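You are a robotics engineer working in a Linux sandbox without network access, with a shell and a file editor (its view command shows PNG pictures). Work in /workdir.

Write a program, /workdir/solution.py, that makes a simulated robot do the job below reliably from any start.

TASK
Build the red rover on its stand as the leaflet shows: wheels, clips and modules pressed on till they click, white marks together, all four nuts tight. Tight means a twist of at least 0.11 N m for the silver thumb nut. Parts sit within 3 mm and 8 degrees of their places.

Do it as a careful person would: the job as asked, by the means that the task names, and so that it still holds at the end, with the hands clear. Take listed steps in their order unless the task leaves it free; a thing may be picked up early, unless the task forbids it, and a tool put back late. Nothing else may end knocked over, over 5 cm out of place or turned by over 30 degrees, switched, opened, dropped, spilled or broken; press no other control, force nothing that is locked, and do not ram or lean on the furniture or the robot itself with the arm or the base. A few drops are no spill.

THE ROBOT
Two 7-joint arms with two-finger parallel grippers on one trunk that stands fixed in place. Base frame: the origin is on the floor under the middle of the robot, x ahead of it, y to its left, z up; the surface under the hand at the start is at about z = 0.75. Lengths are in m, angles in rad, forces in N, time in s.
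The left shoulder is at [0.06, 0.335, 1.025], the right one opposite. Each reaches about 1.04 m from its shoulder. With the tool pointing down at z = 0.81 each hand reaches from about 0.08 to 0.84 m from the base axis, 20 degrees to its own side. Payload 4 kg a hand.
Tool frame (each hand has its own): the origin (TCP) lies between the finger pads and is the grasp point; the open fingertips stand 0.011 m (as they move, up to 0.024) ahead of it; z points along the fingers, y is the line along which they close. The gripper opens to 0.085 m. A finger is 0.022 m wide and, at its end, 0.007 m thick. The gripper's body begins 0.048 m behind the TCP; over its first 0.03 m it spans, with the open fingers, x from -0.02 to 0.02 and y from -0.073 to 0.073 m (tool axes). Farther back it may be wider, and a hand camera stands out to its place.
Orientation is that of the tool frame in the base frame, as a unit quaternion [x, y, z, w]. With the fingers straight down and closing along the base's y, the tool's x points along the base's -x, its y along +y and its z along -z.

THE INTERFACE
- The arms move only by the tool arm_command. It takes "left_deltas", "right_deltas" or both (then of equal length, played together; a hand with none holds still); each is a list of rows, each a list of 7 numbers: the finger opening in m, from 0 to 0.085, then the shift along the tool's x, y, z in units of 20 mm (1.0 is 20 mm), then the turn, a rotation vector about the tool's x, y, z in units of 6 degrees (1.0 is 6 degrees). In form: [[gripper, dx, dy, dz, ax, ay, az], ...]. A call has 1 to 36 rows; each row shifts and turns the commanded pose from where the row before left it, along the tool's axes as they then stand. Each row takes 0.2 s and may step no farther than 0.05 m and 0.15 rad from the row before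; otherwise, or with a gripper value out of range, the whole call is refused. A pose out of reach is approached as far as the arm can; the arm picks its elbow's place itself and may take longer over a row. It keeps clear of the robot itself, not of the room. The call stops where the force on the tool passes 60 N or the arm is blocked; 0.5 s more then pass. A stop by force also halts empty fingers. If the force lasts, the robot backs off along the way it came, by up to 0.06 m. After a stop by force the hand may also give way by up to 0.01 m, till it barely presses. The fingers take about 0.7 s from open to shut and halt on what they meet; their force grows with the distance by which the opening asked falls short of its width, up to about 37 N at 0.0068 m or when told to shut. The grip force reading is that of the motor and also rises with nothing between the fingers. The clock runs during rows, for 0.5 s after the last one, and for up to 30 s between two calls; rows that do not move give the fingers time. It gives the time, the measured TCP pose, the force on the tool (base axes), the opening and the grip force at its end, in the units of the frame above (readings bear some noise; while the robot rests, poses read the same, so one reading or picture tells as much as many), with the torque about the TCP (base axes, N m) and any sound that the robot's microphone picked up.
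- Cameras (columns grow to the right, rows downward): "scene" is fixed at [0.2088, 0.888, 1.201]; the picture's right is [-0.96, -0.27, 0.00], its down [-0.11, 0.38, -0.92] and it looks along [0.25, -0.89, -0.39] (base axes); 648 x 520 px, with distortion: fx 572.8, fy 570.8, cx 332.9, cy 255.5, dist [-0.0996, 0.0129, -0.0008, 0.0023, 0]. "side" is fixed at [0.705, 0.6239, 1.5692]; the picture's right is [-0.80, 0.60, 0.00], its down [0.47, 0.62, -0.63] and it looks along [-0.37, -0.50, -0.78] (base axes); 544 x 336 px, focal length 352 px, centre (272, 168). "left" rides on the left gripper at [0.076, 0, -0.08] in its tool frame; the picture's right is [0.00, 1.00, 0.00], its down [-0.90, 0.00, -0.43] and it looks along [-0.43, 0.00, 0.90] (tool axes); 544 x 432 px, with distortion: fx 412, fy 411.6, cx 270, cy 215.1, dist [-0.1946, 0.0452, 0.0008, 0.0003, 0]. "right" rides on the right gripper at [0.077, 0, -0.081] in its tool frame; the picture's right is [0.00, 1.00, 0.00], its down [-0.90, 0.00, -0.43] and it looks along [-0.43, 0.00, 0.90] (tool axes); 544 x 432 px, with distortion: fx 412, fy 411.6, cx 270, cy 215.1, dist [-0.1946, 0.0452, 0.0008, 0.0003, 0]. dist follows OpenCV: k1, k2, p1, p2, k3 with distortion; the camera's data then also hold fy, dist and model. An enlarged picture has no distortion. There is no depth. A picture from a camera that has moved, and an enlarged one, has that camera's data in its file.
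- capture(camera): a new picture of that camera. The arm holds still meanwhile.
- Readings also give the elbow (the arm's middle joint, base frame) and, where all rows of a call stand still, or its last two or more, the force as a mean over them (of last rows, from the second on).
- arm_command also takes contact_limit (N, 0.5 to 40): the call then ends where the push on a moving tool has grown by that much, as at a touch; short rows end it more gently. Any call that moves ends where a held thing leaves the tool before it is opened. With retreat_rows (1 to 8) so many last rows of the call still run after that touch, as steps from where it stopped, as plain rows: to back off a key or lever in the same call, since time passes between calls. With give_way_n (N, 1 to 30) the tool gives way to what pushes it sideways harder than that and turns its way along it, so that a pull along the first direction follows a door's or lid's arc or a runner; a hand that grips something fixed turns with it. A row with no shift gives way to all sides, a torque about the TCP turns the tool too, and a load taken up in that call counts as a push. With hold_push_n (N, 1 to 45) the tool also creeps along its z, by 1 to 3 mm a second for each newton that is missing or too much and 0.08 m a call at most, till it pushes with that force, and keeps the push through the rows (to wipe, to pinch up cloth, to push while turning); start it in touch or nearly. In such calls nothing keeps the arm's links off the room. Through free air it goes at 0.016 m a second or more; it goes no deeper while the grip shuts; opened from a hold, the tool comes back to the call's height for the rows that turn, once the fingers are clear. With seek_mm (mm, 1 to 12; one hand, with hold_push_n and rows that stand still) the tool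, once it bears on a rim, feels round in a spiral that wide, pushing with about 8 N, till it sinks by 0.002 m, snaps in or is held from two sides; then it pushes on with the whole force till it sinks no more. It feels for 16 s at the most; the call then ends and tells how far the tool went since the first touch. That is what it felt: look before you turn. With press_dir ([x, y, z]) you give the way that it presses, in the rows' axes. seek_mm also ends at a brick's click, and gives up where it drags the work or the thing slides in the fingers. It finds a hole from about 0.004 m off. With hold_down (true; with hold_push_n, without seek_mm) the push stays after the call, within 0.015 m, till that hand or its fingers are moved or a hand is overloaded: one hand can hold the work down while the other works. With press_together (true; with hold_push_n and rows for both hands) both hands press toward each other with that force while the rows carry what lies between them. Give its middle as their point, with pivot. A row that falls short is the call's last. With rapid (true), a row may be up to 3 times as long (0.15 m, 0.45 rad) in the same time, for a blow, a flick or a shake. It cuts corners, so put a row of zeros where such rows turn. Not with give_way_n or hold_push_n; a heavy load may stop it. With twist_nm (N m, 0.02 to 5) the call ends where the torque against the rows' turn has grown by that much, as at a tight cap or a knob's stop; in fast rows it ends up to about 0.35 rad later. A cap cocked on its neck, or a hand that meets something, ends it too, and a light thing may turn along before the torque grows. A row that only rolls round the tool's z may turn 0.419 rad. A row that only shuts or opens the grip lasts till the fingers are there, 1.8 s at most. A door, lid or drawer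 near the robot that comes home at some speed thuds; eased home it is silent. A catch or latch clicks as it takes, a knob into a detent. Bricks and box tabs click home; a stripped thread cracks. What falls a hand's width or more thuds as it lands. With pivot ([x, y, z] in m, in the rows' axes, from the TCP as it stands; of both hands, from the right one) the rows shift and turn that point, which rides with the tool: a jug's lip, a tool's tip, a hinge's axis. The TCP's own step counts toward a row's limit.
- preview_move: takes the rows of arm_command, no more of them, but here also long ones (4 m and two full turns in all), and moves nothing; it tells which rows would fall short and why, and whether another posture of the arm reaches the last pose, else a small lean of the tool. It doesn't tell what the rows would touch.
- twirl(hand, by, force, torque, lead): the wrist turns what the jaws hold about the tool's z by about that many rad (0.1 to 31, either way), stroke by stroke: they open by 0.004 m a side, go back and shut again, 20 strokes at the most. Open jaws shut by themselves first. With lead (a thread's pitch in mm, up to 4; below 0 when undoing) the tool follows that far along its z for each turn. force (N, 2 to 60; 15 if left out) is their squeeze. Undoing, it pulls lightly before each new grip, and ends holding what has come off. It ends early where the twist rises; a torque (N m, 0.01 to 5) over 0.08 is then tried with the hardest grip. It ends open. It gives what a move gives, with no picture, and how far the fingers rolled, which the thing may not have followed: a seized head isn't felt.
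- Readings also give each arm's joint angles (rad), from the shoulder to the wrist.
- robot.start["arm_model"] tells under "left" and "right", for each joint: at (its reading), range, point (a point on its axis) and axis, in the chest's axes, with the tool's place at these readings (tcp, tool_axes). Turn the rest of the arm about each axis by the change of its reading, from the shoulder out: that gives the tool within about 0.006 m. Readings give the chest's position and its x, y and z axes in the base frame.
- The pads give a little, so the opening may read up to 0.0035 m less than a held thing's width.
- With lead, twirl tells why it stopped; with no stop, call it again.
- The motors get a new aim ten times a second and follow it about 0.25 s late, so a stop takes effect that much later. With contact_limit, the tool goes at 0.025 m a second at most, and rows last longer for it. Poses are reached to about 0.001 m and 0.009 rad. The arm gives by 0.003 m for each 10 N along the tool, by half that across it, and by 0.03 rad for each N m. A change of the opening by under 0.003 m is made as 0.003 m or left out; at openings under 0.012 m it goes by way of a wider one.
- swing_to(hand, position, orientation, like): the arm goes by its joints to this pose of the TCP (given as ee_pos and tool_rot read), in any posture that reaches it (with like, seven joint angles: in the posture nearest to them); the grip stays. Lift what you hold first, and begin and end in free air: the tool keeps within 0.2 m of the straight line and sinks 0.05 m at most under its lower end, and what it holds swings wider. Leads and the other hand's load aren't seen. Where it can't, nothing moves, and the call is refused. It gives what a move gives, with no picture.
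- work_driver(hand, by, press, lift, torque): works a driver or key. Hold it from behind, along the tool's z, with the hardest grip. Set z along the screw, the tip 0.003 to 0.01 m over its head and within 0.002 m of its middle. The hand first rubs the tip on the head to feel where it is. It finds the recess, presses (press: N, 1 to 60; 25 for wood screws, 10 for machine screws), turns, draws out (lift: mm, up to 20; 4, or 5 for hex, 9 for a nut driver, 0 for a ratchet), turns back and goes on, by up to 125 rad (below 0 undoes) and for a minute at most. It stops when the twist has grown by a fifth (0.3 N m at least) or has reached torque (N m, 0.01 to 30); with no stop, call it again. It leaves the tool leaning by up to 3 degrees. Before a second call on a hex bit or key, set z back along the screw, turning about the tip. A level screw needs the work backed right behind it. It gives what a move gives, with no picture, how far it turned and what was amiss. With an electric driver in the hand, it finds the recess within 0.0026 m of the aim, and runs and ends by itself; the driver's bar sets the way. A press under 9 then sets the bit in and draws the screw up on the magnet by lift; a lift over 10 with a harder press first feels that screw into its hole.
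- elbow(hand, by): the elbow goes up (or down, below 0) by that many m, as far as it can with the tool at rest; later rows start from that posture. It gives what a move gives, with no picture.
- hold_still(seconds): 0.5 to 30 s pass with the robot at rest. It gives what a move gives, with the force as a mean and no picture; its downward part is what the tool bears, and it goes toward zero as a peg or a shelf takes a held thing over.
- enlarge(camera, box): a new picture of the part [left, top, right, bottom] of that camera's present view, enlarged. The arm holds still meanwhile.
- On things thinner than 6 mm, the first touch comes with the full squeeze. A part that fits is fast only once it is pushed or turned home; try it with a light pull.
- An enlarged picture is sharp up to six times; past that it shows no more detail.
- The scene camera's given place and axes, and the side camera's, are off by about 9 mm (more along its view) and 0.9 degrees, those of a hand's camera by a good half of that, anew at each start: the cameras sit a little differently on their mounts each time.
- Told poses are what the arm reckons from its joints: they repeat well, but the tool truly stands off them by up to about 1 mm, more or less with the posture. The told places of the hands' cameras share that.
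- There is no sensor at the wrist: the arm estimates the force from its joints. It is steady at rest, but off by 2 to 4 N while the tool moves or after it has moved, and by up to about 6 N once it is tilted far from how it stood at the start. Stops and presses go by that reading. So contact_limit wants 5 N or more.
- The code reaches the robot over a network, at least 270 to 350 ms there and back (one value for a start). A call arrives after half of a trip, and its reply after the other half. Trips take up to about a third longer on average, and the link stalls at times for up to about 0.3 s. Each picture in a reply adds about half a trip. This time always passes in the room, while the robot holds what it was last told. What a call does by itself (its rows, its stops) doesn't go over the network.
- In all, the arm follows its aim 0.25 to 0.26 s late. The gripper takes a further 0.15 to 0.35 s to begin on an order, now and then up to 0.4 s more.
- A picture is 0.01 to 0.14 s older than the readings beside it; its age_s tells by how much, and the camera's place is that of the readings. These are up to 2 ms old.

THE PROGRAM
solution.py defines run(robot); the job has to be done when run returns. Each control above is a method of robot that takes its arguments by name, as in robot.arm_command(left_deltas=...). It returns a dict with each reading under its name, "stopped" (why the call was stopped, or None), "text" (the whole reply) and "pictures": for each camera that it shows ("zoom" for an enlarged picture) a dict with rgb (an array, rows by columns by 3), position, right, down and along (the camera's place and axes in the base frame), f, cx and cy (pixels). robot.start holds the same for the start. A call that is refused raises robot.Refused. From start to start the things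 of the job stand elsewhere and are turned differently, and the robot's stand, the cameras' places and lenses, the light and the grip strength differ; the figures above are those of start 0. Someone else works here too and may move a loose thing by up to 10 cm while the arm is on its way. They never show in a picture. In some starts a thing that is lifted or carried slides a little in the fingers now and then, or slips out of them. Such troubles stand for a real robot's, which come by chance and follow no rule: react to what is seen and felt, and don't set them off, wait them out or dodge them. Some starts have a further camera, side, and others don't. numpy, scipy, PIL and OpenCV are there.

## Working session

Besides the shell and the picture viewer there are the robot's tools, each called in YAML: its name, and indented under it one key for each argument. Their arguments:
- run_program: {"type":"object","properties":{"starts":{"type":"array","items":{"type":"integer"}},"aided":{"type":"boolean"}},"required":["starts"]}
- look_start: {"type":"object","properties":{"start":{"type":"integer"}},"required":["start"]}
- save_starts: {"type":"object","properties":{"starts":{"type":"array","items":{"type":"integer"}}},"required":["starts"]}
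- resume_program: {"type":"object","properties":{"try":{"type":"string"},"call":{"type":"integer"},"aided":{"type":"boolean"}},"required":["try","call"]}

Start 0 reads:
clock: 0.0
left_ee_pos: [0.4406, 0.4453, 1.0674]
left_tool_rot: [0.002, 1.0, 0.0, -0.001]
left_wrist_force: [0.0, 0.0, 0.0]
left_ft_torque: [0.02, 0.0, 0.0]
left_grip_width: 0.0853
left_grip_force: 0.2
left_joint angles: [0.077, 0.22, 0.476, 1.559, -0.101, 1.391, -2.731]
left_elbow: [0.155, 0.3289, 1.4349]
right_ee_pos: [0.4552, -0.0662, 1.0235]
right_tool_rot: [0.002, 1.0, -0.001, 0.001]
right_wrist_force: [0.0, 0.0, 0.0]
right_ft_torque: [0.02, 0.01, 0.0]
right_grip_width: 0.0853
right_grip_force: 0.0
right_joint angles: [0.347, 0.447, -0.377, 1.391, 0.166, 1.335, 2.41]
right_elbow: [0.2309, -0.2743, 1.405]
chest position: [-0.0001, -0.0001, 1.0247]
chest axes: [[1.0, -0.0004, 0.0], [0.0004, 1.0, 0.0], [0.0, 0.0, 1.0]]
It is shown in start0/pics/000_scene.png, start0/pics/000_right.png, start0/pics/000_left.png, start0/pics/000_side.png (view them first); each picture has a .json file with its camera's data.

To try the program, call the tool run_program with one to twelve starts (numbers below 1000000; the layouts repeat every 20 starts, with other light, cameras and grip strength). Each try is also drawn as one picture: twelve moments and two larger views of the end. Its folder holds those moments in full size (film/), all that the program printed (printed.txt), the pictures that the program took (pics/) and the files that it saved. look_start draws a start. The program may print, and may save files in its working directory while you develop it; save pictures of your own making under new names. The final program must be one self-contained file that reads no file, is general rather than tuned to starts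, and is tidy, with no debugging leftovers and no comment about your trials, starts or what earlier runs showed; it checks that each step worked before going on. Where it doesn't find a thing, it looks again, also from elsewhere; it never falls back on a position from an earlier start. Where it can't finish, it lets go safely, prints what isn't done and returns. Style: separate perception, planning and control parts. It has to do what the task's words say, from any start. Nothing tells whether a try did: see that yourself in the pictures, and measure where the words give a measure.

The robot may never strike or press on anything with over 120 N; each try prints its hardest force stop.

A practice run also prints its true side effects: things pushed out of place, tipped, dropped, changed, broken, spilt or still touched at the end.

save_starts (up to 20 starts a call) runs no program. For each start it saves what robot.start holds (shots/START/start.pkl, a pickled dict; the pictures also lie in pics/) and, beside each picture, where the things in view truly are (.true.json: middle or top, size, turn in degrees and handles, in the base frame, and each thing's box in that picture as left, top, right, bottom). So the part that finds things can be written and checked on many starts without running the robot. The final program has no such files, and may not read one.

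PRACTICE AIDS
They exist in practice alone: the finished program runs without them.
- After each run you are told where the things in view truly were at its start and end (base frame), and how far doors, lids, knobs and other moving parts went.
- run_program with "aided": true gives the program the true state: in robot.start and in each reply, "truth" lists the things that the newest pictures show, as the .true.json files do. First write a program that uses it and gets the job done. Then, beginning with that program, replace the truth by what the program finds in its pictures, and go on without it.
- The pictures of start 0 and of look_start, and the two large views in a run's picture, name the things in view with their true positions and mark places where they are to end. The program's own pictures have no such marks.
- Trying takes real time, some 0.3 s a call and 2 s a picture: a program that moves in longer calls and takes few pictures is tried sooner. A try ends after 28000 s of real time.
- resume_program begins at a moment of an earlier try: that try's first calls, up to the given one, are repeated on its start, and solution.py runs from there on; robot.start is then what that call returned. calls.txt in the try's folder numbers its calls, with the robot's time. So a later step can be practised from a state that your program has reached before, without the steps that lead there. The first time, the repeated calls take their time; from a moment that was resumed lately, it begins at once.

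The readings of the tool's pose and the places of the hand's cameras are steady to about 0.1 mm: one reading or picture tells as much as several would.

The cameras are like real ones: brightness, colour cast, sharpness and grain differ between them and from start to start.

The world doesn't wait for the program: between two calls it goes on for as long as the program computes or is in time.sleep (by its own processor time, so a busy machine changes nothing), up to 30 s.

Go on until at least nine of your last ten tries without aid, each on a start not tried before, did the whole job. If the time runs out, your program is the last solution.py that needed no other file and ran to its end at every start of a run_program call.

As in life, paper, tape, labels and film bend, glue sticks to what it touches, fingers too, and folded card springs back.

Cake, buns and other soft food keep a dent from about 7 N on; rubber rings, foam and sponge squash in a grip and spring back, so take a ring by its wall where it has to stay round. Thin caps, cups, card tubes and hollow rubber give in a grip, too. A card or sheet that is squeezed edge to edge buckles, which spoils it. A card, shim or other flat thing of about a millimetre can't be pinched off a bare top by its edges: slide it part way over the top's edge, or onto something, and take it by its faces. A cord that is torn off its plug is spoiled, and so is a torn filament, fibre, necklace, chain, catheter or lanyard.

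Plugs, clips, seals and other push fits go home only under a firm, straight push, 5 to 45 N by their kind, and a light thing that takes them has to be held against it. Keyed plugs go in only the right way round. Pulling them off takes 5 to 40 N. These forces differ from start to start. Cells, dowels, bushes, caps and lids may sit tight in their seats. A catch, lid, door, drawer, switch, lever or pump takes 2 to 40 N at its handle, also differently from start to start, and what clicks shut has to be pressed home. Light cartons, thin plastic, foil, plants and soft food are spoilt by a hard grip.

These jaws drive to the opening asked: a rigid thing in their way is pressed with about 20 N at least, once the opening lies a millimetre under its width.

```bash
cd /workdir; ls -laR . | head -60; nproc; free -g; python3 -c "import sys, numpy, scipy, cv2, PIL; print(sys.version, numpy.__version__, scipy.__version__, cv2.__version__, PIL.__version__)"; pip list 2>/dev/null
```

```text
.:
total 16
drwxr-xr-x  4 agent agent 4096 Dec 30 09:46 .
drwxr-xr-x 22 root  root  4096 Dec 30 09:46 ..
drwxr-xr-x  2 agent agent 4096 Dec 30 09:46 pics
drwxr-xr-x  3 agent agent 4096 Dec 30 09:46 start0

./pics:
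total 8
drwxr-xr-x 2 agent agent 4096 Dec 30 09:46 .
drwxr-xr-x 4 agent agent 4096 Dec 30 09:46 ..

./start0:
total 12
drwxr-xr-x 3 agent agent 4096 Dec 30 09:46 .
drwxr-xr-x 4 agent agent 4096 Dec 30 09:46 ..
drwxr-xr-x 2 agent agent 4096 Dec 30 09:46 pics

./start0/pics:
total 1452
drwxr-xr-x 2 agent agent   4096 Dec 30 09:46 .
drwxr-xr-x 3 agent agent   4096 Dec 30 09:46 ..
-rw-r--r-- 1 agent agent    274 Jan  1  1970 000_left.json
-rw-r--r-- 1 agent agent 329633 Jan  1  1970 000_left.png
-rw-r--r-- 1 agent agent    275 Jan  1  1970 000_right.json
-rw-r--r-- 1 agent agent 326803 Jan  1  1970 000_right.png
-rw-r--r-- 1 agent agent    275 Jan  1  1970 000_scene.json
-rw-r--r-- 1 agent agent 465653 Jan  1  1970 000_scene.png
-rw-r--r-- 1 agent agent    197 Jan  1  1970 000_side.json
-rw-r--r-- 1 agent agent 333792 Jan  1  1970 000_side.png
2
               total        used        free      shared  buff/cache   available
Mem:               3           0           3           0           0           3
Swap:              0           0           0
3.13.15 (main, Aug  5 2026, 12:25:43) [GCC 15.3.0] 2.3.5 1.16.1 4.12.0 12.3.0
```

View /workdir/start0/pics/000_scene.png

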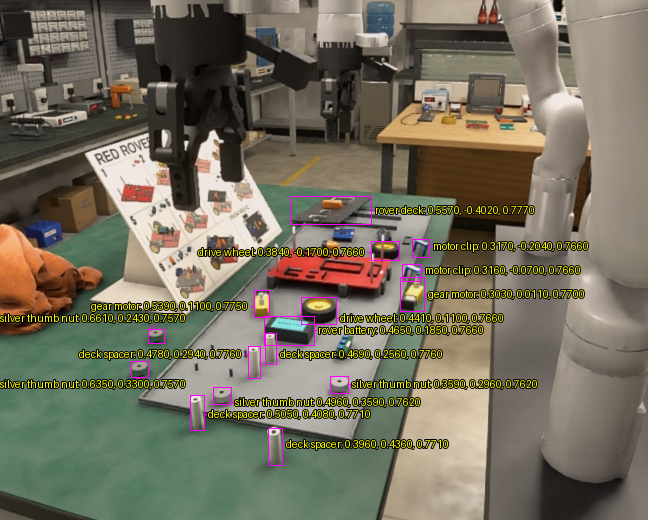

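View /workdir/start0/pics/000_right.png

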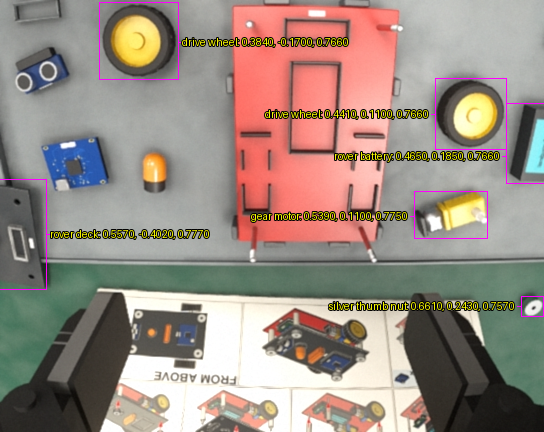

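View /workdir/start0/pics/000_left.png

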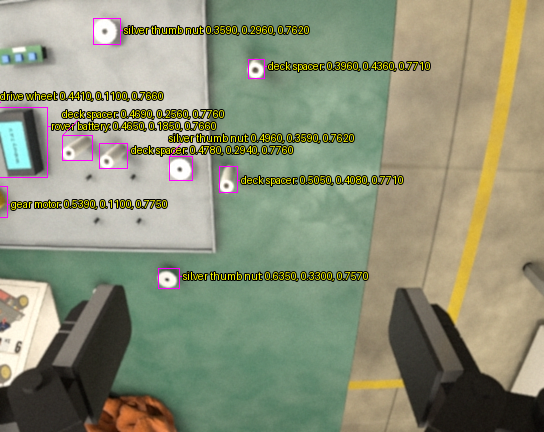

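View /workdir/start0/pics/000_side.png

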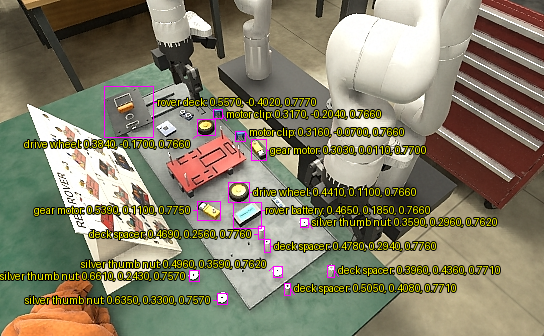

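save_starts:
  starts: [0,1,2,3,4,5,6,7,8,9,10,11,12,13,14,15,16,17,18,19]

```text
shots/0: start.pkl, pics/000_scene.true.json, pics/000_right.true.json, pics/000_left.true.json, pics/000_side.true.json
shots/1: start.pkl, pics/000_scene.true.json, pics/000_right.true.json, pics/000_left.true.json, pics/000_side.true.json
shots/2: start.pkl, pics/000_scene.true.json, pics/000_right.true.json, pics/000_left.true.json, pics/000_side.true.json
shots/3: start.pkl, pics/000_scene.true.json, pics/000_right.true.json, pics/000_left.true.json, pics/000_side.true.json
shots/4: start.pkl, pics/000_scene.true.json, pics/000_right.true.json, pics/000_left.true.json, pics/000_side.true.json
shots/5: start.pkl, pics/000_scene.true.json, pics/000_right.true.json, pics/000_left.true.json, pics/000_side.true.json
shots/6: start.pkl, pics/000_scene.true.json, pics/000_right.true.json, pics/000_left.true.json, pics/000_side.true.json
shots/7: start.pkl, pics/000_scene.true.json, pics/000_right.true.json, pics/000_left.true.json, pics/000_side.true.json
shots/8: start.pkl, pics/000_scene.true.json, pics/000_right.true.json, pics/000_left.true.json, pics/000_side.true.json
shots/9: start.pkl, pics/000_scene.true.json, pics/000_right.true.json, pics/000_left.true.json, pics/000_side.true.json
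shots/10: start.pkl, pics/000_scene.true.json, pics/000_right.true.json, pics/000_left.true.json, pics/000_side.true.json
shots/11: start.pkl, pics/000_scene.true.json, pics/000_right.true.json, pics/000_left.true.json, pics/000_side.true.json
shots/12: start.pkl, pics/000_scene.true.json, pics/000_right.true.json, pics/000_left.true.json, pics/000_side.true.json
shots/13: start.pkl, pics/000_scene.true.json, pics/000_right.true.json, pics/000_left.true.json, pics/000_side.true.json
shots/14: start.pkl, pics/000_scene.true.json, pics/000_right.true.json, pics/000_left.true.json, pics/000_side.true.json
shots/15: start.pkl, pics/000_scene.true.json, pics/000_right.true.json, pics/000_left.true.json, pics/000_side.true.json
shots/16: start.pkl, pics/000_scene.true.json, pics/000_right.true.json, pics/000_left.true.json, pics/000_side.true.json
shots/17: start.pkl, pics/000_scene.true.json, pics/000_right.true.json, pics/000_left.true.json, pics/000_side.true.json
shots/18: start.pkl, pics/000_scene.true.json, pics/000_right.true.json, pics/000_left.true.json, pics/000_side.true.json
shots/19: start.pkl, pics/000_scene.true.json, pics/000_right.true.json, pics/000_left.true.json, pics/000_side.true.json
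```

```bash
cd /workdir; cat start0/pics/*.json
```

```text
{"position": [0.3645, 0.4452, 1.1489], "right": [0.0026, 1.0, -0.0006], "down": [0.9037, -0.002, 0.4281], "along": [0.4281, -0.0017, -0.9037], "f": 412.0, "cx": 270.0, "cy": 215.1, "fy": 411.6, "dist": [-0.1946, 0.0452, 0.0008, 0.0003, 0], "model": "radial", "age_s": 0.038}{"position": [0.378, -0.0674, 1.1047], "right": [0.0031, 1.0, -0.0015], "down": [0.9019, -0.0021, 0.4319], "along": [0.4319, -0.0027, -0.9019], "f": 412.0, "cx": 270.0, "cy": 215.1, "fy": 411.6, "dist": [-0.1946, 0.0452, 0.0008, 0.0003, 0], "model": "radial", "age_s": 0.016}{"position": [0.2088, 0.888, 1.201], "right": [-0.9628, -0.2701, 0.0], "down": [-0.1053, 0.3753, -0.9209], "along": [0.2487, -0.8867, -0.3897], "f": 572.8, "cx": 332.9, "cy": 255.5, "fy": 570.8, "dist": [-0.0996, 0.0129, -0.0008, 0.0023, 0], "model": "radial", "age_s": 0.04}{"position": [0.705, 0.6239, 1.5692], "right": [-0.8013, 0.5982, 0.0], "down": [0.4662, 0.6244, -0.6267], "along": [-0.3749, -0.5022, -0.7793], "f": 352.2, "cx": 272.0, "cy": 168.0, "age_s": 0.057}
```

```bash
cd /workdir; ls shots/0 shots/0/pics; cat shots/0/pics/000_side.true.json; echo; python3 -c "
import pickle
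s=pickle.load(open('shots/0/start.pkl','rb'))
for k,v in s.items():
    if k=='pictures':
        for c,p in v.items(): print(c,{a:(b if a!='rgb' else b.shape) for a,b in p.items()})
    else: print(k,':',v)
"
```

```text
shots/0:
pics
start.pkl

shots/0/pics:
000_left.json
000_left.png
000_left.true.json
000_right.json
000_right.png
000_right.true.json
000_scene.json
000_scene.png
000_scene.true.json
000_side.json
000_side.png
000_side.true.json
{"time_s": 0.0, "things": [{"name": "gear motor", "centre": [0.303, 0.011, 0.77], "size": [0.065, 0.022, 0.039], "yaw": 82.0, "tilt": 0, "foot_top_z": [0.75, 0.789], "box": [251, 139, 266, 160]}, {"name": "gear motor", "centre": [0.539, 0.11, 0.775], "size": [0.065, 0.022, 0.039], "yaw": -70.0, "tilt": 0, "foot_top_z": [0.755, 0.794], "box": [197, 201, 220, 220]}, {"name": "rover battery", "centre": [0.465, 0.185, 0.766], "size": [0.068, 0.034, 0.022], "yaw": 180.0, "tilt": 0, "foot_top_z": [0.755, 0.777], "box": [233, 202, 261, 228]}, {"name": "deck spacer", "centre": [0.505, 0.408, 0.771], "size": [0.013, 0.013, 0.042], "yaw": -57.0, "tilt": 0, "foot_top_z": [0.75, 0.792], "box": [284, 283, 290, 295]}, {"name": "deck spacer", "centre": [0.396, 0.436, 0.771], "size": [0.013, 0.013, 0.042], "yaw": -84.0, "tilt": 0, "foot_top_z": [0.75, 0.792], "box": [327, 265, 334, 277]}, {"name": "deck spacer", "centre": [0.469, 0.256, 0.776], "size": [0.013, 0.013, 0.042], "yaw": 40.0, "tilt": 0, "foot_top_z": [0.755, 0.797], "box": [258, 226, 264, 239]}, {"name": "deck spacer", "centre": [0.478, 0.294, 0.776], "size": [0.013, 0.013, 0.042], "yaw": 83.0, "tilt": 0, "foot_top_z": [0.755, 0.797], "box": [264, 239, 270, 252]}, {"name": "rover deck", "centre": [0.557, -0.402, 0.777], "size": [0.2, 0.126, 0.024], "yaw": 80.0, "tilt": 6, "foot_top_z":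 [0.756, 0.797], "box": [104, 86, 153, 137]}, {"name": "drive wheel", "centre": [0.384, -0.17, 0.766], "size": [0.056, 0.056, 0.022], "yaw": -70.0, "tilt": 0, "foot_top_z": [0.755, 0.777], "box": [197, 119, 215, 135]}, {"name": "drive wheel", "centre": [0.441, 0.11, 0.766], "size": [0.056, 0.056, 0.022], "yaw": 32.0, "tilt": 0, "foot_top_z": [0.755, 0.777], "box": [228, 182, 249, 202]}, {"name": "motor clip", "centre": [0.317, -0.204, 0.766], "size": [0.012, 0.026, 0.028], "yaw": -105.0, "tilt": 12, "foot_top_z": [0.75, 0.783], "box": [213, 109, 222, 118]}, {"name": "motor clip", "centre": [0.316, -0.07, 0.766], "size": [0.012, 0.026, 0.028], "yaw": -104.0, "tilt": 12, "foot_top_z": [0.75, 0.783], "box": [235, 131, 245, 141]}, {"name": "silver thumb nut", "centre": [0.635, 0.33, 0.757], "size": [0.022, 0.022, 0.014], "yaw": -138.0, "tilt": 0, "foot_top_z": [0.75, 0.764], "box": [217, 293, 227, 304]}, {"name": "silver thumb nut", "centre": [0.496, 0.359, 0.762], "size": [0.022, 0.022, 0.014], "yaw": -88.0, "tilt": 0, "foot_top_z": [0.755, 0.769], "box": [273, 266, 282, 277]}, {"name": "silver thumb nut", "centre": [0.661, 0.243, 0.757], "size": [0.022, 0.022, 0.014], "yaw": 122.0, "tilt": 0, "foot_top_z": [0.75, 0.764], "box": [189, 270, 199, 281]}, {"name": "silver thumb nut", "centre": [0.359, 0.296, 0.762], "size": [0.022, 0.022, 0.014], "yaw": -14.0, "tilt": 0, "foot_top_z": [0.755, 0.769], "box": [300, 218, 308, 227]}]}
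stopped : None
text : clock: 0.0
left_ee_pos: [0.4406, 0.4453, 1.0674]
left_tool_rot: [0.002, 1.0, 0.0, -0.001]
left_wrist_force: [0.0, 0.0, 0.0]
left_ft_torque: [0.02, 0.0, 0.0]
left_grip_width: 0.0853
left_grip_force: 0.2
left_joint angles: [0.077, 0.22, 0.476, 1.559, -0.101, 1.391, -2.731]
left_elbow: [0.155, 0.3289, 1.4349]
right_ee_pos: [0.4552, -0.0662, 1.0235]
right_tool_rot: [0.002, 1.0, -0.001, 0.001]
right_wrist_force: [0.0, 0.0, 0.0]
right_ft_torque: [0.02, 0.01, 0.0]
right_grip_width: 0.0853
right_grip_force: 0.0
right_joint angles: [0.347, 0.447, -0.377, 1.391, 0.166, 1.335, 2.41]
right_elbow: [0.2309, -0.2743, 1.405]
chest position: [-0.0001, -0.0001, 1.0247]
chest axes: [[1.0, -0.0004, 0.0], [0.0004, 1.0, 0.0], [0.0, 0.0, 1.0]]
clock : 0.0
left_ee_pos : [0.4406, 0.4453, 1.0674]
left_tool_rot : [0.002, 1.0, 0.0, -0.001]
left_wrist_force : [0.0, 0.0, 0.0]
left_ft_torque : [0.02, 0.0, 0.0]
left_grip_width : 0.0853
left_grip_force : 0.2
left_joint angles : [0.077, 0.22, 0.476, 1.559, -0.101, 1.391, -2.731]
left_elbow : [0.155, 0.3289, 1.4349]
right_ee_pos : [0.4552, -0.0662, 1.0235]
right_tool_rot : [0.002, 1.0, -0.001, 0.001]
right_wrist_force : [0.0, 0.0, 0.0]
right_ft_torque : [0.02, 0.01, 0.0]
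right_grip_width : 0.0853
right_grip_force : 0.0
right_joint angles : [0.347, 0.447, -0.377, 1.391, 0.166, 1.335, 2.41]
right_elbow : [0.2309, -0.2743, 1.405]
chest position : [-0.0001, -0.0001, 1.0247]
chest axes : [[1.0, -0.0004, 0.0], [0.0004, 1.0, 0.0], [0.0, 0.0, 1.0]]
scene {'position': array([0.2088, 0.888 , 1.201 ]), 'right': array([-0.9628, -0.2701,  0.    ]), 'down': array([-0.1053,  0.3753, -0.9209]), 'along': array([ 0.2487, -0.8867, -0.3897]), 'f': 572.8, 'cx': 332.9, 'cy': 255.5, 'fy': 570.8, 'dist': array([-0.0996,  0.0129, -0.0008,  0.0023,  0.    ]), 'model': 'radial', 'age_s': 0.04, 'rgb': (520, 648, 3)}
right {'position': array([ 0.378 , -0.0674,  1.1047]), 'right': array([ 0.0031,  1.    , -0.0015]), 'down': array([ 0.9019, -0.0021,  0.4319]), 'along': array([ 0.4319, -0.0027, -0.9019]), 'f': 412.0, 'cx': 270.0, 'cy': 215.1, 'fy': 411.6, 'dist': array([-0.1946,  0.0452,  0.0008,  0.0003,  0.    ]), 'model': 'radial', 'age_s': 0.016, 'rgb': (432, 544, 3)}
left {'position': array([0.3645, 0.4452, 1.1489]), 'right': array([ 2.6e-03,  1.0e+00, -6.0e-04]), 'down': array([ 0.9037, -0.002 ,  0.4281]), 'along': array([ 0.4281, -0.0017, -0.9037]), 'f': 412.0, 'cx': 270.0, 'cy': 215.1, 'fy': 411.6, 'dist': array([-0.1946,  0.0452,  0.0008,  0.0003,  0.    ]), 'model': 'radial', 'age_s': 0.038, 'rgb': (432, 544, 3)}
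side {'position': array([0.705 , 0.6239, 1.5692]), 'right': array([-0.8013,  0.5982,  0.    ]), 'down': array([ 0.4662,  0.6244, -0.6267]), 'along': array([-0.3749, -0.5022, -0.7793]), 'f': 352.2, 'cx': 272.0, 'cy': 168.0, 'age_s': 0.057, 'rgb': (336, 544, 3)}
arm_model : {'left': {'at': [0.07662, 0.22009, 0.47682, 1.55788, -0.10105, 1.39068, -2.73074], 'range': [[-3.05433, 3.05433], [-2.19911, 2.19911], [-3.05433, 3.05433], [0.03491, 2.53073], [-3.05433, 3.05433], [-2.04204, 2.04204], [-3.05433, 3.05433]], 'point': [[0.06, 0.33, -0.1284], [0.0604, 0.3354, 0.0], [0.1067, 0.3382, 0.2053], [0.1549, 0.3288, 0.41], [0.3454, 0.4044, 0.3716], [0.4411, 0.4457, 0.3524], [0.4407, 0.4455, 0.1849]], 'axis': [[0.0, 0.0, -1.0], [0.0766, 0.9971, 0.0], [0.2177, -0.0167, 0.9759], [-0.3785, 0.9202, 0.1002], [0.9024, 0.3909, -0.1813], [-0.3973, 0.9177, 0.001], [-0.0024, 0.0001, -1.0]], 'slides': [False, False, False, False, False, False, False], 'tcp': [0.4404, 0.4455, 0.0429], 'tool_axes': [[-1.0, 0.0023, 0.0024], [0.0023, 1.0, 0.0001], [-0.0024, 0.0001, -1.0]]}, 'right': {'at': [0.34767, 0.44628, -0.37629, 1.39068, 0.16598, 1.33465, 2.40995], 'range': [[-3.05433, 3.05433], [-2.19911, 2.19911], [-3.05433, 3.05433], [0.03491, 2.53073], [-3.05433, 3.05433], [-2.04204, 2.04204], [-3.05433, 3.05433]], 'point': [[0.06, -0.33, -0.1284], [0.0618, -0.3351, 0.0], [0.1494, -0.3101, 0.1898], [0.2307, -0.2743, 0.3806], [0.378, -0.1345, 0.333], [0.4547, -0.0658, 0.3083], [0.4549, -0.0659, 0.1408]], 'axis': [[0.0, 0.0, 1.0], [-0.3407, 0.9402, 0.0], [-0.4058, -0.147, -0.9021], [-0.6284, 0.7615, 0.1586], [-0.7256, -0.6474, 0.2332], [-0.6661, 0.7459, -0.0022], [-0.002, 0.0011, 1.0]], 'slides': [False, False, False, False, False, False, False], 'tcp': [0.4552, -0.0661, -0.0012], 'tool_axes': [[-1.0, 0.0027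, -0.002], [0.0027, 1.0, -0.0011], [0.002, -0.0011, -1.0]]}}
```

```bash
cd /workdir; mkdir -p dev view; cat > dev/sum.py <<'E'
import json,glob,pickle
for s in range(20):
    th={}
    for f in glob.glob(f'shots/{s}/pics/*.true.json'):
        for t in json.load(open(f))['things']:
            th[(t['name'],tuple(t['centre']))]=t
    st=pickle.load(open(f'shots/{s}/start.pkl','rb'))
    print('==',s,st['left_ee_pos'],st['right_ee_pos'],st['chest position'],list(st['pictures']))
    if s<6:
      for k in sorted(th):
        t=th[k]; print('   ',t['name'],t['centre'],t['size'],t['yaw'],t['tilt'],t['foot_top_z'],{a:b for a,b in t.items() if a not in('name','centre','size','yaw','tilt','foot_top_z','box')})
E
python3 dev/sum.py
python3 - <<'E'
from PIL import Image
for cam in ['scene','side']:
  for g in range(0,20,10):
    ims=[Image.open(f'/workdir/shots/{s}/pics/000_{cam}.png') for s in range(g,g+10)]
    w,h=ims[0].size
    M=Image.new('RGB',(w*4,h*3))
    for i,im in enumerate(ims): M.paste(im,((i%4)*w,(i//4)*h))
    M.save(f'/workdir/view/{cam}{g}.png')
E
```

```text
== 0 [0.4406, 0.4453, 1.0674] [0.4552, -0.0662, 1.0235] [-0.0001, -0.0001, 1.0247] ['scene', 'right', 'left', 'side']
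    deck spacer [0.396, 0.436, 0.771] [0.013, 0.013, 0.042] -84.0 0 [0.75, 0.792] {}
    deck spacer [0.469, 0.256, 0.776] [0.013, 0.013, 0.042] 40.0 0 [0.755, 0.797] {}
    deck spacer [0.478, 0.294, 0.776] [0.013, 0.013, 0.042] 83.0 0 [0.755, 0.797] {}
    deck spacer [0.505, 0.408, 0.771] [0.013, 0.013, 0.042] -57.0 0 [0.75, 0.792] {}
    drive wheel [0.384, -0.17, 0.766] [0.056, 0.056, 0.022] -70.0 0 [0.755, 0.777] {}
    drive wheel [0.441, 0.11, 0.766] [0.056, 0.056, 0.022] 32.0 0 [0.755, 0.777] {}
    gear motor [0.303, 0.011, 0.77] [0.065, 0.022, 0.039] 82.0 0 [0.75, 0.789] {}
    gear motor [0.539, 0.11, 0.775] [0.065, 0.022, 0.039] -70.0 0 [0.755, 0.794] {}
    motor clip [0.316, -0.07, 0.766] [0.012, 0.026, 0.028] -104.0 12 [0.75, 0.783] {}
    motor clip [0.317, -0.204, 0.766] [0.012, 0.026, 0.028] -105.0 12 [0.75, 0.783] {}
    rover battery [0.465, 0.185, 0.766] [0.068, 0.034, 0.022] 180.0 0 [0.755, 0.777] {}
    rover deck [0.557, -0.402, 0.777] [0.2, 0.126, 0.024] 80.0 6 [0.756, 0.797] {}
    silver thumb nut [0.359, 0.296, 0.762] [0.022, 0.022, 0.014] -14.0 0 [0.755, 0.769] {}
    silver thumb nut [0.496, 0.359, 0.762] [0.022, 0.022, 0.014] -88.0 0 [0.755, 0.769] {}
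    silver thumb nut [0.635, 0.33, 0.757] [0.022, 0.022, 0.014] -138.0 0 [0.75, 0.764] {}
    silver thumb nut [0.661, 0.243, 0.757] [0.022, 0.022, 0.014] 122.0 0 [0.75, 0.764] {}
== 1 [0.4943, 0.3851, 1.0544] [0.4389, -0.1361, 1.0761] [-0.0002, -0.0, 1.0249] ['scene', 'right', 'left', 'side']
    deck spacer [0.347, 0.363, 0.776] [0.013, 0.013, 0.042] -79.0 0 [0.755, 0.797] {}
    deck spacer [0.377, 0.3, 0.776] [0.013, 0.013, 0.042] -19.0 0 [0.755, 0.797] {}
    deck spacer [0.394, 0.252, 0.776] [0.013, 0.013, 0.042] -180.0 0 [0.755, 0.797] {}
    deck spacer [0.489, 0.246, 0.776] [0.013, 0.013, 0.042] -144.0 0 [0.755, 0.797] {}
    drive wheel [0.365, -0.148, 0.766] [0.056, 0.056, 0.022] 174.0 0 [0.755, 0.777] {}
    drive wheel [0.423, 0.103, 0.766] [0.056, 0.056, 0.022] 17.0 0 [0.755, 0.777] {}
    gear motor [0.545, -0.195, 0.775] [0.065, 0.022, 0.039] -17.0 0 [0.755, 0.794] {}
    gear motor [0.546, 0.126, 0.775] [0.065, 0.022, 0.039] 2.0 0 [0.755, 0.794] {}
    motor clip [0.391, -0.269, 0.761] [0.012, 0.026, 0.028] 14.0 90 [0.755, 0.767] {}
    motor clip [0.566, 0.2, 0.761] [0.012, 0.026, 0.028] 25.0 90 [0.755, 0.767] {}
    rover battery [0.465, 0.185, 0.766] [0.068, 0.034, 0.022] 180.0 0 [0.755, 0.777] {}
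    rover deck [0.421, -0.413, 0.777] [0.2, 0.126, 0.024] -77.0 8 [0.75, 0.804] {}
    silver thumb nut [0.405, 0.423, 0.757] [0.022, 0.022, 0.014] 90.0 0 [0.75, 0.764] {}
    silver thumb nut [0.521, 0.361, 0.762] [0.022, 0.022, 0.014] -43.0 0 [0.755, 0.769] {}
    silver thumb nut [0.577, 0.351, 0.762] [0.022, 0.022, 0.014] -173.0 0 [0.755, 0.769] {}
    silver thumb nut [0.64, 0.271, 0.757] [0.022, 0.022, 0.014] 47.0 0 [0.75, 0.764] {}
== 2 [0.4983, 0.2167, 1.0491] [0.4325, -0.1553, 1.1059] [0.0, 0.0, 1.0248] ['scene', 'right', 'left', 'side']
    deck spacer [0.341, 0.248, 0.776] [0.013, 0.013, 0.042] -179.0 0 [0.755, 0.797] {}
    deck spacer [0.367, 0.214, 0.776] [0.013, 0.013, 0.042] 13.0 0 [0.755, 0.797] {}
    deck spacer [0.427, 0.205, 0.776] [0.013, 0.013, 0.042] -55.0 0 [0.755, 0.797] {}
    deck spacer [0.455, 0.358, 0.771] [0.013, 0.013, 0.042] -55.0 0 [0.75, 0.792] {}
    drive wheel [0.375, -0.238, 0.766] [0.056, 0.056, 0.022] -147.0 0 [0.755, 0.777] {}
    drive wheel [0.42, 0.07, 0.766] [0.056, 0.056, 0.022] -13.0 0 [0.755, 0.777] {}
    gear motor [0.522, 0.079, 0.775] [0.065, 0.022, 0.039] -19.0 0 [0.755, 0.794] {}
    gear motor [0.545, -0.242, 0.775] [0.065, 0.022, 0.039] -90.0 0 [0.755, 0.794] {}
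    motor clip [0.476, -0.195, 0.761] [0.012, 0.026, 0.028] -82.0 90 [0.755, 0.767] {}
    motor clip [0.579, 0.005, 0.761] [0.012, 0.026, 0.028] -171.0 90 [0.755, 0.767] {}
    rover battery [0.522, 0.167, 0.766] [0.068, 0.034, 0.022] -78.0 0 [0.755, 0.777] {}
    rover deck [0.388, -0.428, 0.779] [0.2, 0.126, 0.024] 1.0 0 [0.767, 0.791] {}
    silver thumb nut [0.327, 0.357, 0.757] [0.022, 0.022, 0.014] -161.0 0 [0.75, 0.764] {}
    silver thumb nut [0.439, 0.246, 0.762] [0.022, 0.022, 0.014] 39.0 0 [0.755, 0.769] {}
    silver thumb nut [0.46, 0.402, 0.757] [0.022, 0.022, 0.014] -149.0 0 [0.75, 0.764] {}
    silver thumb nut [0.699, 0.179, 0.757] [0.022, 0.022, 0.014] -97.0 0 [0.75, 0.764] {}
== 3 [0.4443, 0.3133, 1.041] [0.4522, -0.0825, 1.0966] [0.0, 0.0, 1.0247] ['scene', 'right', 'left', 'side']
    deck spacer [0.35, 0.424, 0.771] [0.013, 0.013, 0.042] 79.0 0 [0.75, 0.792] {}
    deck spacer [0.607, 0.385, 0.771] [0.013, 0.013, 0.042] 62.0 0 [0.75, 0.792] {}
    deck spacer [0.667, 0.29, 0.771] [0.013, 0.013, 0.042] -21.0 0 [0.75, 0.792] {}
    deck spacer [0.709, 0.23, 0.771] [0.013, 0.013, 0.042] 145.0 0 [0.75, 0.792] {}
    drive wheel [0.39, -0.18, 0.766] [0.056, 0.056, 0.022] -90.0 0 [0.755, 0.777] {}
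    drive wheel [0.415, 0.134, 0.766] [0.056, 0.056, 0.022] 2.0 0 [0.755, 0.777] {}
    gear motor [0.546, -0.21, 0.775] [0.065, 0.022, 0.039] 35.0 0 [0.755, 0.794] {}
    gear motor [0.562, 0.111, 0.775] [0.065, 0.022, 0.039] 9.0 0 [0.755, 0.794] {}
    motor clip [0.318, 0.059, 0.766] [0.012, 0.026, 0.028] -70.0 12 [0.75, 0.783] {}
    motor clip [0.498, 0.127, 0.761] [0.012, 0.026, 0.028] 121.0 90 [0.755, 0.767] {}
    rover battery [0.537, 0.216, 0.766] [0.068, 0.034, 0.022] -74.0 0 [0.755, 0.777] {}
    rover deck [0.486, -0.431, 0.775] [0.2, 0.126, 0.024] 153.0 7 [0.75, 0.8] {}
    silver thumb nut [0.442, 0.247, 0.762] [0.022, 0.022, 0.014] -41.0 0 [0.755, 0.769] {}
    silver thumb nut [0.458, 0.347, 0.762] [0.022, 0.022, 0.014] 116.0 0 [0.755, 0.769] {}
    silver thumb nut [0.483, 0.296, 0.762] [0.022, 0.022, 0.014] -170.0 0 [0.755, 0.769] {}
    silver thumb nut [0.53, 0.37, 0.762] [0.022, 0.022, 0.014] -127.0 0 [0.755, 0.769] {}
== 4 [0.4274, 0.3356, 1.1075] [0.5362, -0.0893, 1.0187] [-0.0002, 0.0001, 1.0248] ['scene', 'right', 'left', 'side']
    deck spacer [0.413, 0.278, 0.776] [0.013, 0.013, 0.042] -13.0 0 [0.755, 0.797] {}
    deck spacer [0.455, 0.482, 0.771] [0.013, 0.013, 0.042] -23.0 0 [0.75, 0.792] {}
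    deck spacer [0.512, 0.429, 0.776] [0.013, 0.013, 0.042] 58.0 0 [0.755, 0.797] {}
    deck spacer [0.605, 0.342, 0.771] [0.013, 0.013, 0.042] 98.0 0 [0.75, 0.792] {}
    drive wheel [0.34, -0.13, 0.766] [0.056, 0.056, 0.022] -90.0 0 [0.755, 0.777] {}
    drive wheel [0.504, 0.236, 0.766] [0.056, 0.056, 0.022] -149.0 0 [0.755, 0.777] {}
    gear motor [0.437, 0.134, 0.775] [0.065, 0.022, 0.039] -93.0 0 [0.755, 0.794] {}
    gear motor [0.487, -0.122, 0.775] [0.065, 0.022, 0.039] -123.0 0 [0.755, 0.794] {}
    motor clip [0.273, -0.023, 0.766] [0.012, 0.026, 0.028] 99.0 12 [0.75, 0.783] {}
    motor clip [0.426, 0.204, 0.761] [0.012, 0.026, 0.028] 129.0 90 [0.755, 0.767] {}
    rover battery [0.321, 0.247, 0.766] [0.068, 0.034, 0.022] -148.0 0 [0.755, 0.777] {}
    rover deck [0.433, -0.407, 0.773] [0.2, 0.126, 0.024] 137.0 6 [0.75, 0.797] {}
    silver thumb nut [0.28, 0.458, 0.757] [0.022, 0.022, 0.014] 174.0 0 [0.75, 0.764] {}
    silver thumb nut [0.325, 0.378, 0.762] [0.022, 0.022, 0.014] -165.0 0 [0.755, 0.769] {}
    silver thumb nut [0.408, 0.418, 0.762] [0.022, 0.022, 0.014] -154.0 0 [0.755, 0.769] {}
    silver thumb nut [0.521, 0.329, 0.762] [0.022, 0.022, 0.014] -68.0 0 [0.755, 0.769] {}
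== 5 [0.4498, 0.0936, 1.0709] [0.4549, -0.2975, 1.0798] [-0.0, 0.0001, 1.0248] ['scene', 'right', 'left', 'side']
    deck spacer [0.412, 0.266, 0.771] [0.013, 0.013, 0.042] -137.0 0 [0.75, 0.792] {}
    deck spacer [0.435, 0.134, 0.776] [0.013, 0.013, 0.042] -44.0 0 [0.755, 0.797] {}
    deck spacer [0.56, 0.278, 0.776] [0.013, 0.013, 0.042] 117.0 0 [0.755, 0.797] {}
    deck spacer [0.632, 0.251, 0.776] [0.013, 0.013, 0.042] 115.0 0 [0.755, 0.797] {}
    drive wheel [0.49, -0.28, 0.766] [0.056, 0.056, 0.022] -90.0 0 [0.755, 0.777] {}
    drive wheel [0.49, 0.02, 0.766] [0.056, 0.056, 0.022] -90.0 0 [0.755, 0.777] {}
    gear motor [0.633, -0.002, 0.775] [0.065, 0.022, 0.039] -30.0 0 [0.755, 0.794] {}
    gear motor [0.645, -0.292, 0.775] [0.065, 0.022, 0.039] -90.0 0 [0.755, 0.794] {}
    motor clip [0.439, -0.22, 0.761] [0.012, 0.026, 0.028] 96.0 90 [0.755, 0.767] {}
    motor clip [0.576, -0.377, 0.761] [0.012, 0.026, 0.028] 82.0 90 [0.755, 0.767] {}
    rover battery [0.565, 0.085, 0.766] [0.068, 0.034, 0.022] 180.0 0 [0.755, 0.777] {}
    rover deck [0.607, -0.548, 0.773] [0.2, 0.126, 0.024] 21.0 7 [0.75, 0.796] {}
    silver thumb nut [0.624, 0.131, 0.762] [0.022, 0.022, 0.014] 58.0 0 [0.755, 0.769] {}
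    silver thumb nut [0.66, 0.305, 0.757] [0.022, 0.022, 0.014] -172.0 0 [0.75, 0.764] {}
    silver thumb nut [0.683, 0.135, 0.762] [0.022, 0.022, 0.014] 115.0 0 [0.755, 0.769] {}
    silver thumb nut [0.776, 0.135, 0.757] [0.022, 0.022, 0.014] -171.0 0 [0.75, 0.764] {}
== 6 [0.5069, 0.1975, 1.0533] [0.4179, -0.1937, 1.1181] [0.0001, -0.0001, 1.0248] ['scene', 'right', 'left', 'side']
== 7 [0.4421, 0.1268, 1.0963] [0.4897, -0.2364, 1.0617] [0.0002, 0.0, 1.0247] ['scene', 'right', 'left', 'side']
== 8 [0.4393, 0.1367, 1.0826] [0.4912, -0.2337, 1.02] [0.0001, -0.0001, 1.0247] ['scene', 'right', 'left', 'side']
== 9 [0.4401, 0.1343, 1.0879] [0.4603, -0.2893, 1.0873] [-0.0002, 0.0, 1.0249] ['scene', 'right', 'left', 'side']
== 10 [0.4509, 0.4356, 1.0574] [0.3726, -0.0523, 1.1197] [-0.0002, -0.0, 1.0249] ['scene', 'right', 'left', 'side']
== 11 [0.4924, 0.2294, 1.0228] [0.4386, -0.1373, 1.067] [-0.0001, -0.0001, 1.0247] ['scene', 'right', 'left', 'side']
== 12 [0.4331, 0.1543, 1.1113] [0.4979, -0.2185, 1.0428] [-0.0002, 0.0, 1.0246] ['scene', 'right', 'left', 'side']
== 13 [0.4561, 0.2949, 1.0934] [0.4438, -0.1202, 1.04] [0.0, -0.0, 1.0248] ['scene', 'right', 'left', 'side']
== 14 [0.4491, 0.0985, 1.0399] [0.4083, -0.2108, 1.0851] [0.0001, -0.0003, 1.0248] ['scene', 'right', 'left', 'side']
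== 15 [0.4459, 0.1131, 1.0788] [0.4122, -0.2045, 1.1202] [-0.0001, 0.0001, 1.0248] ['scene', 'right', 'left', 'side']
== 16 [0.4474, 0.1051, 1.0778] [0.4549, -0.2976, 1.0721] [0.0002, -0.0001, 1.0247] ['scene', 'right', 'left', 'side']
== 17 [0.5245, 0.1409, 1.0112] [0.4392, -0.3193, 1.1048] [0.0001, 0.0001, 1.025] ['scene', 'right', 'left', 'side']
== 18 [0.4122, 0.2043, 1.0787] [0.4265, -0.1724, 1.1138] [0.0, -0.0001, 1.0249] ['scene', 'right', 'left', 'side']
== 19 [0.4817, 0.3224, 1.032] [0.523, -0.1463, 1.0189] [-0.0001, -0.0002, 1.0247] ['scene', 'right', 'left', 'side']
```

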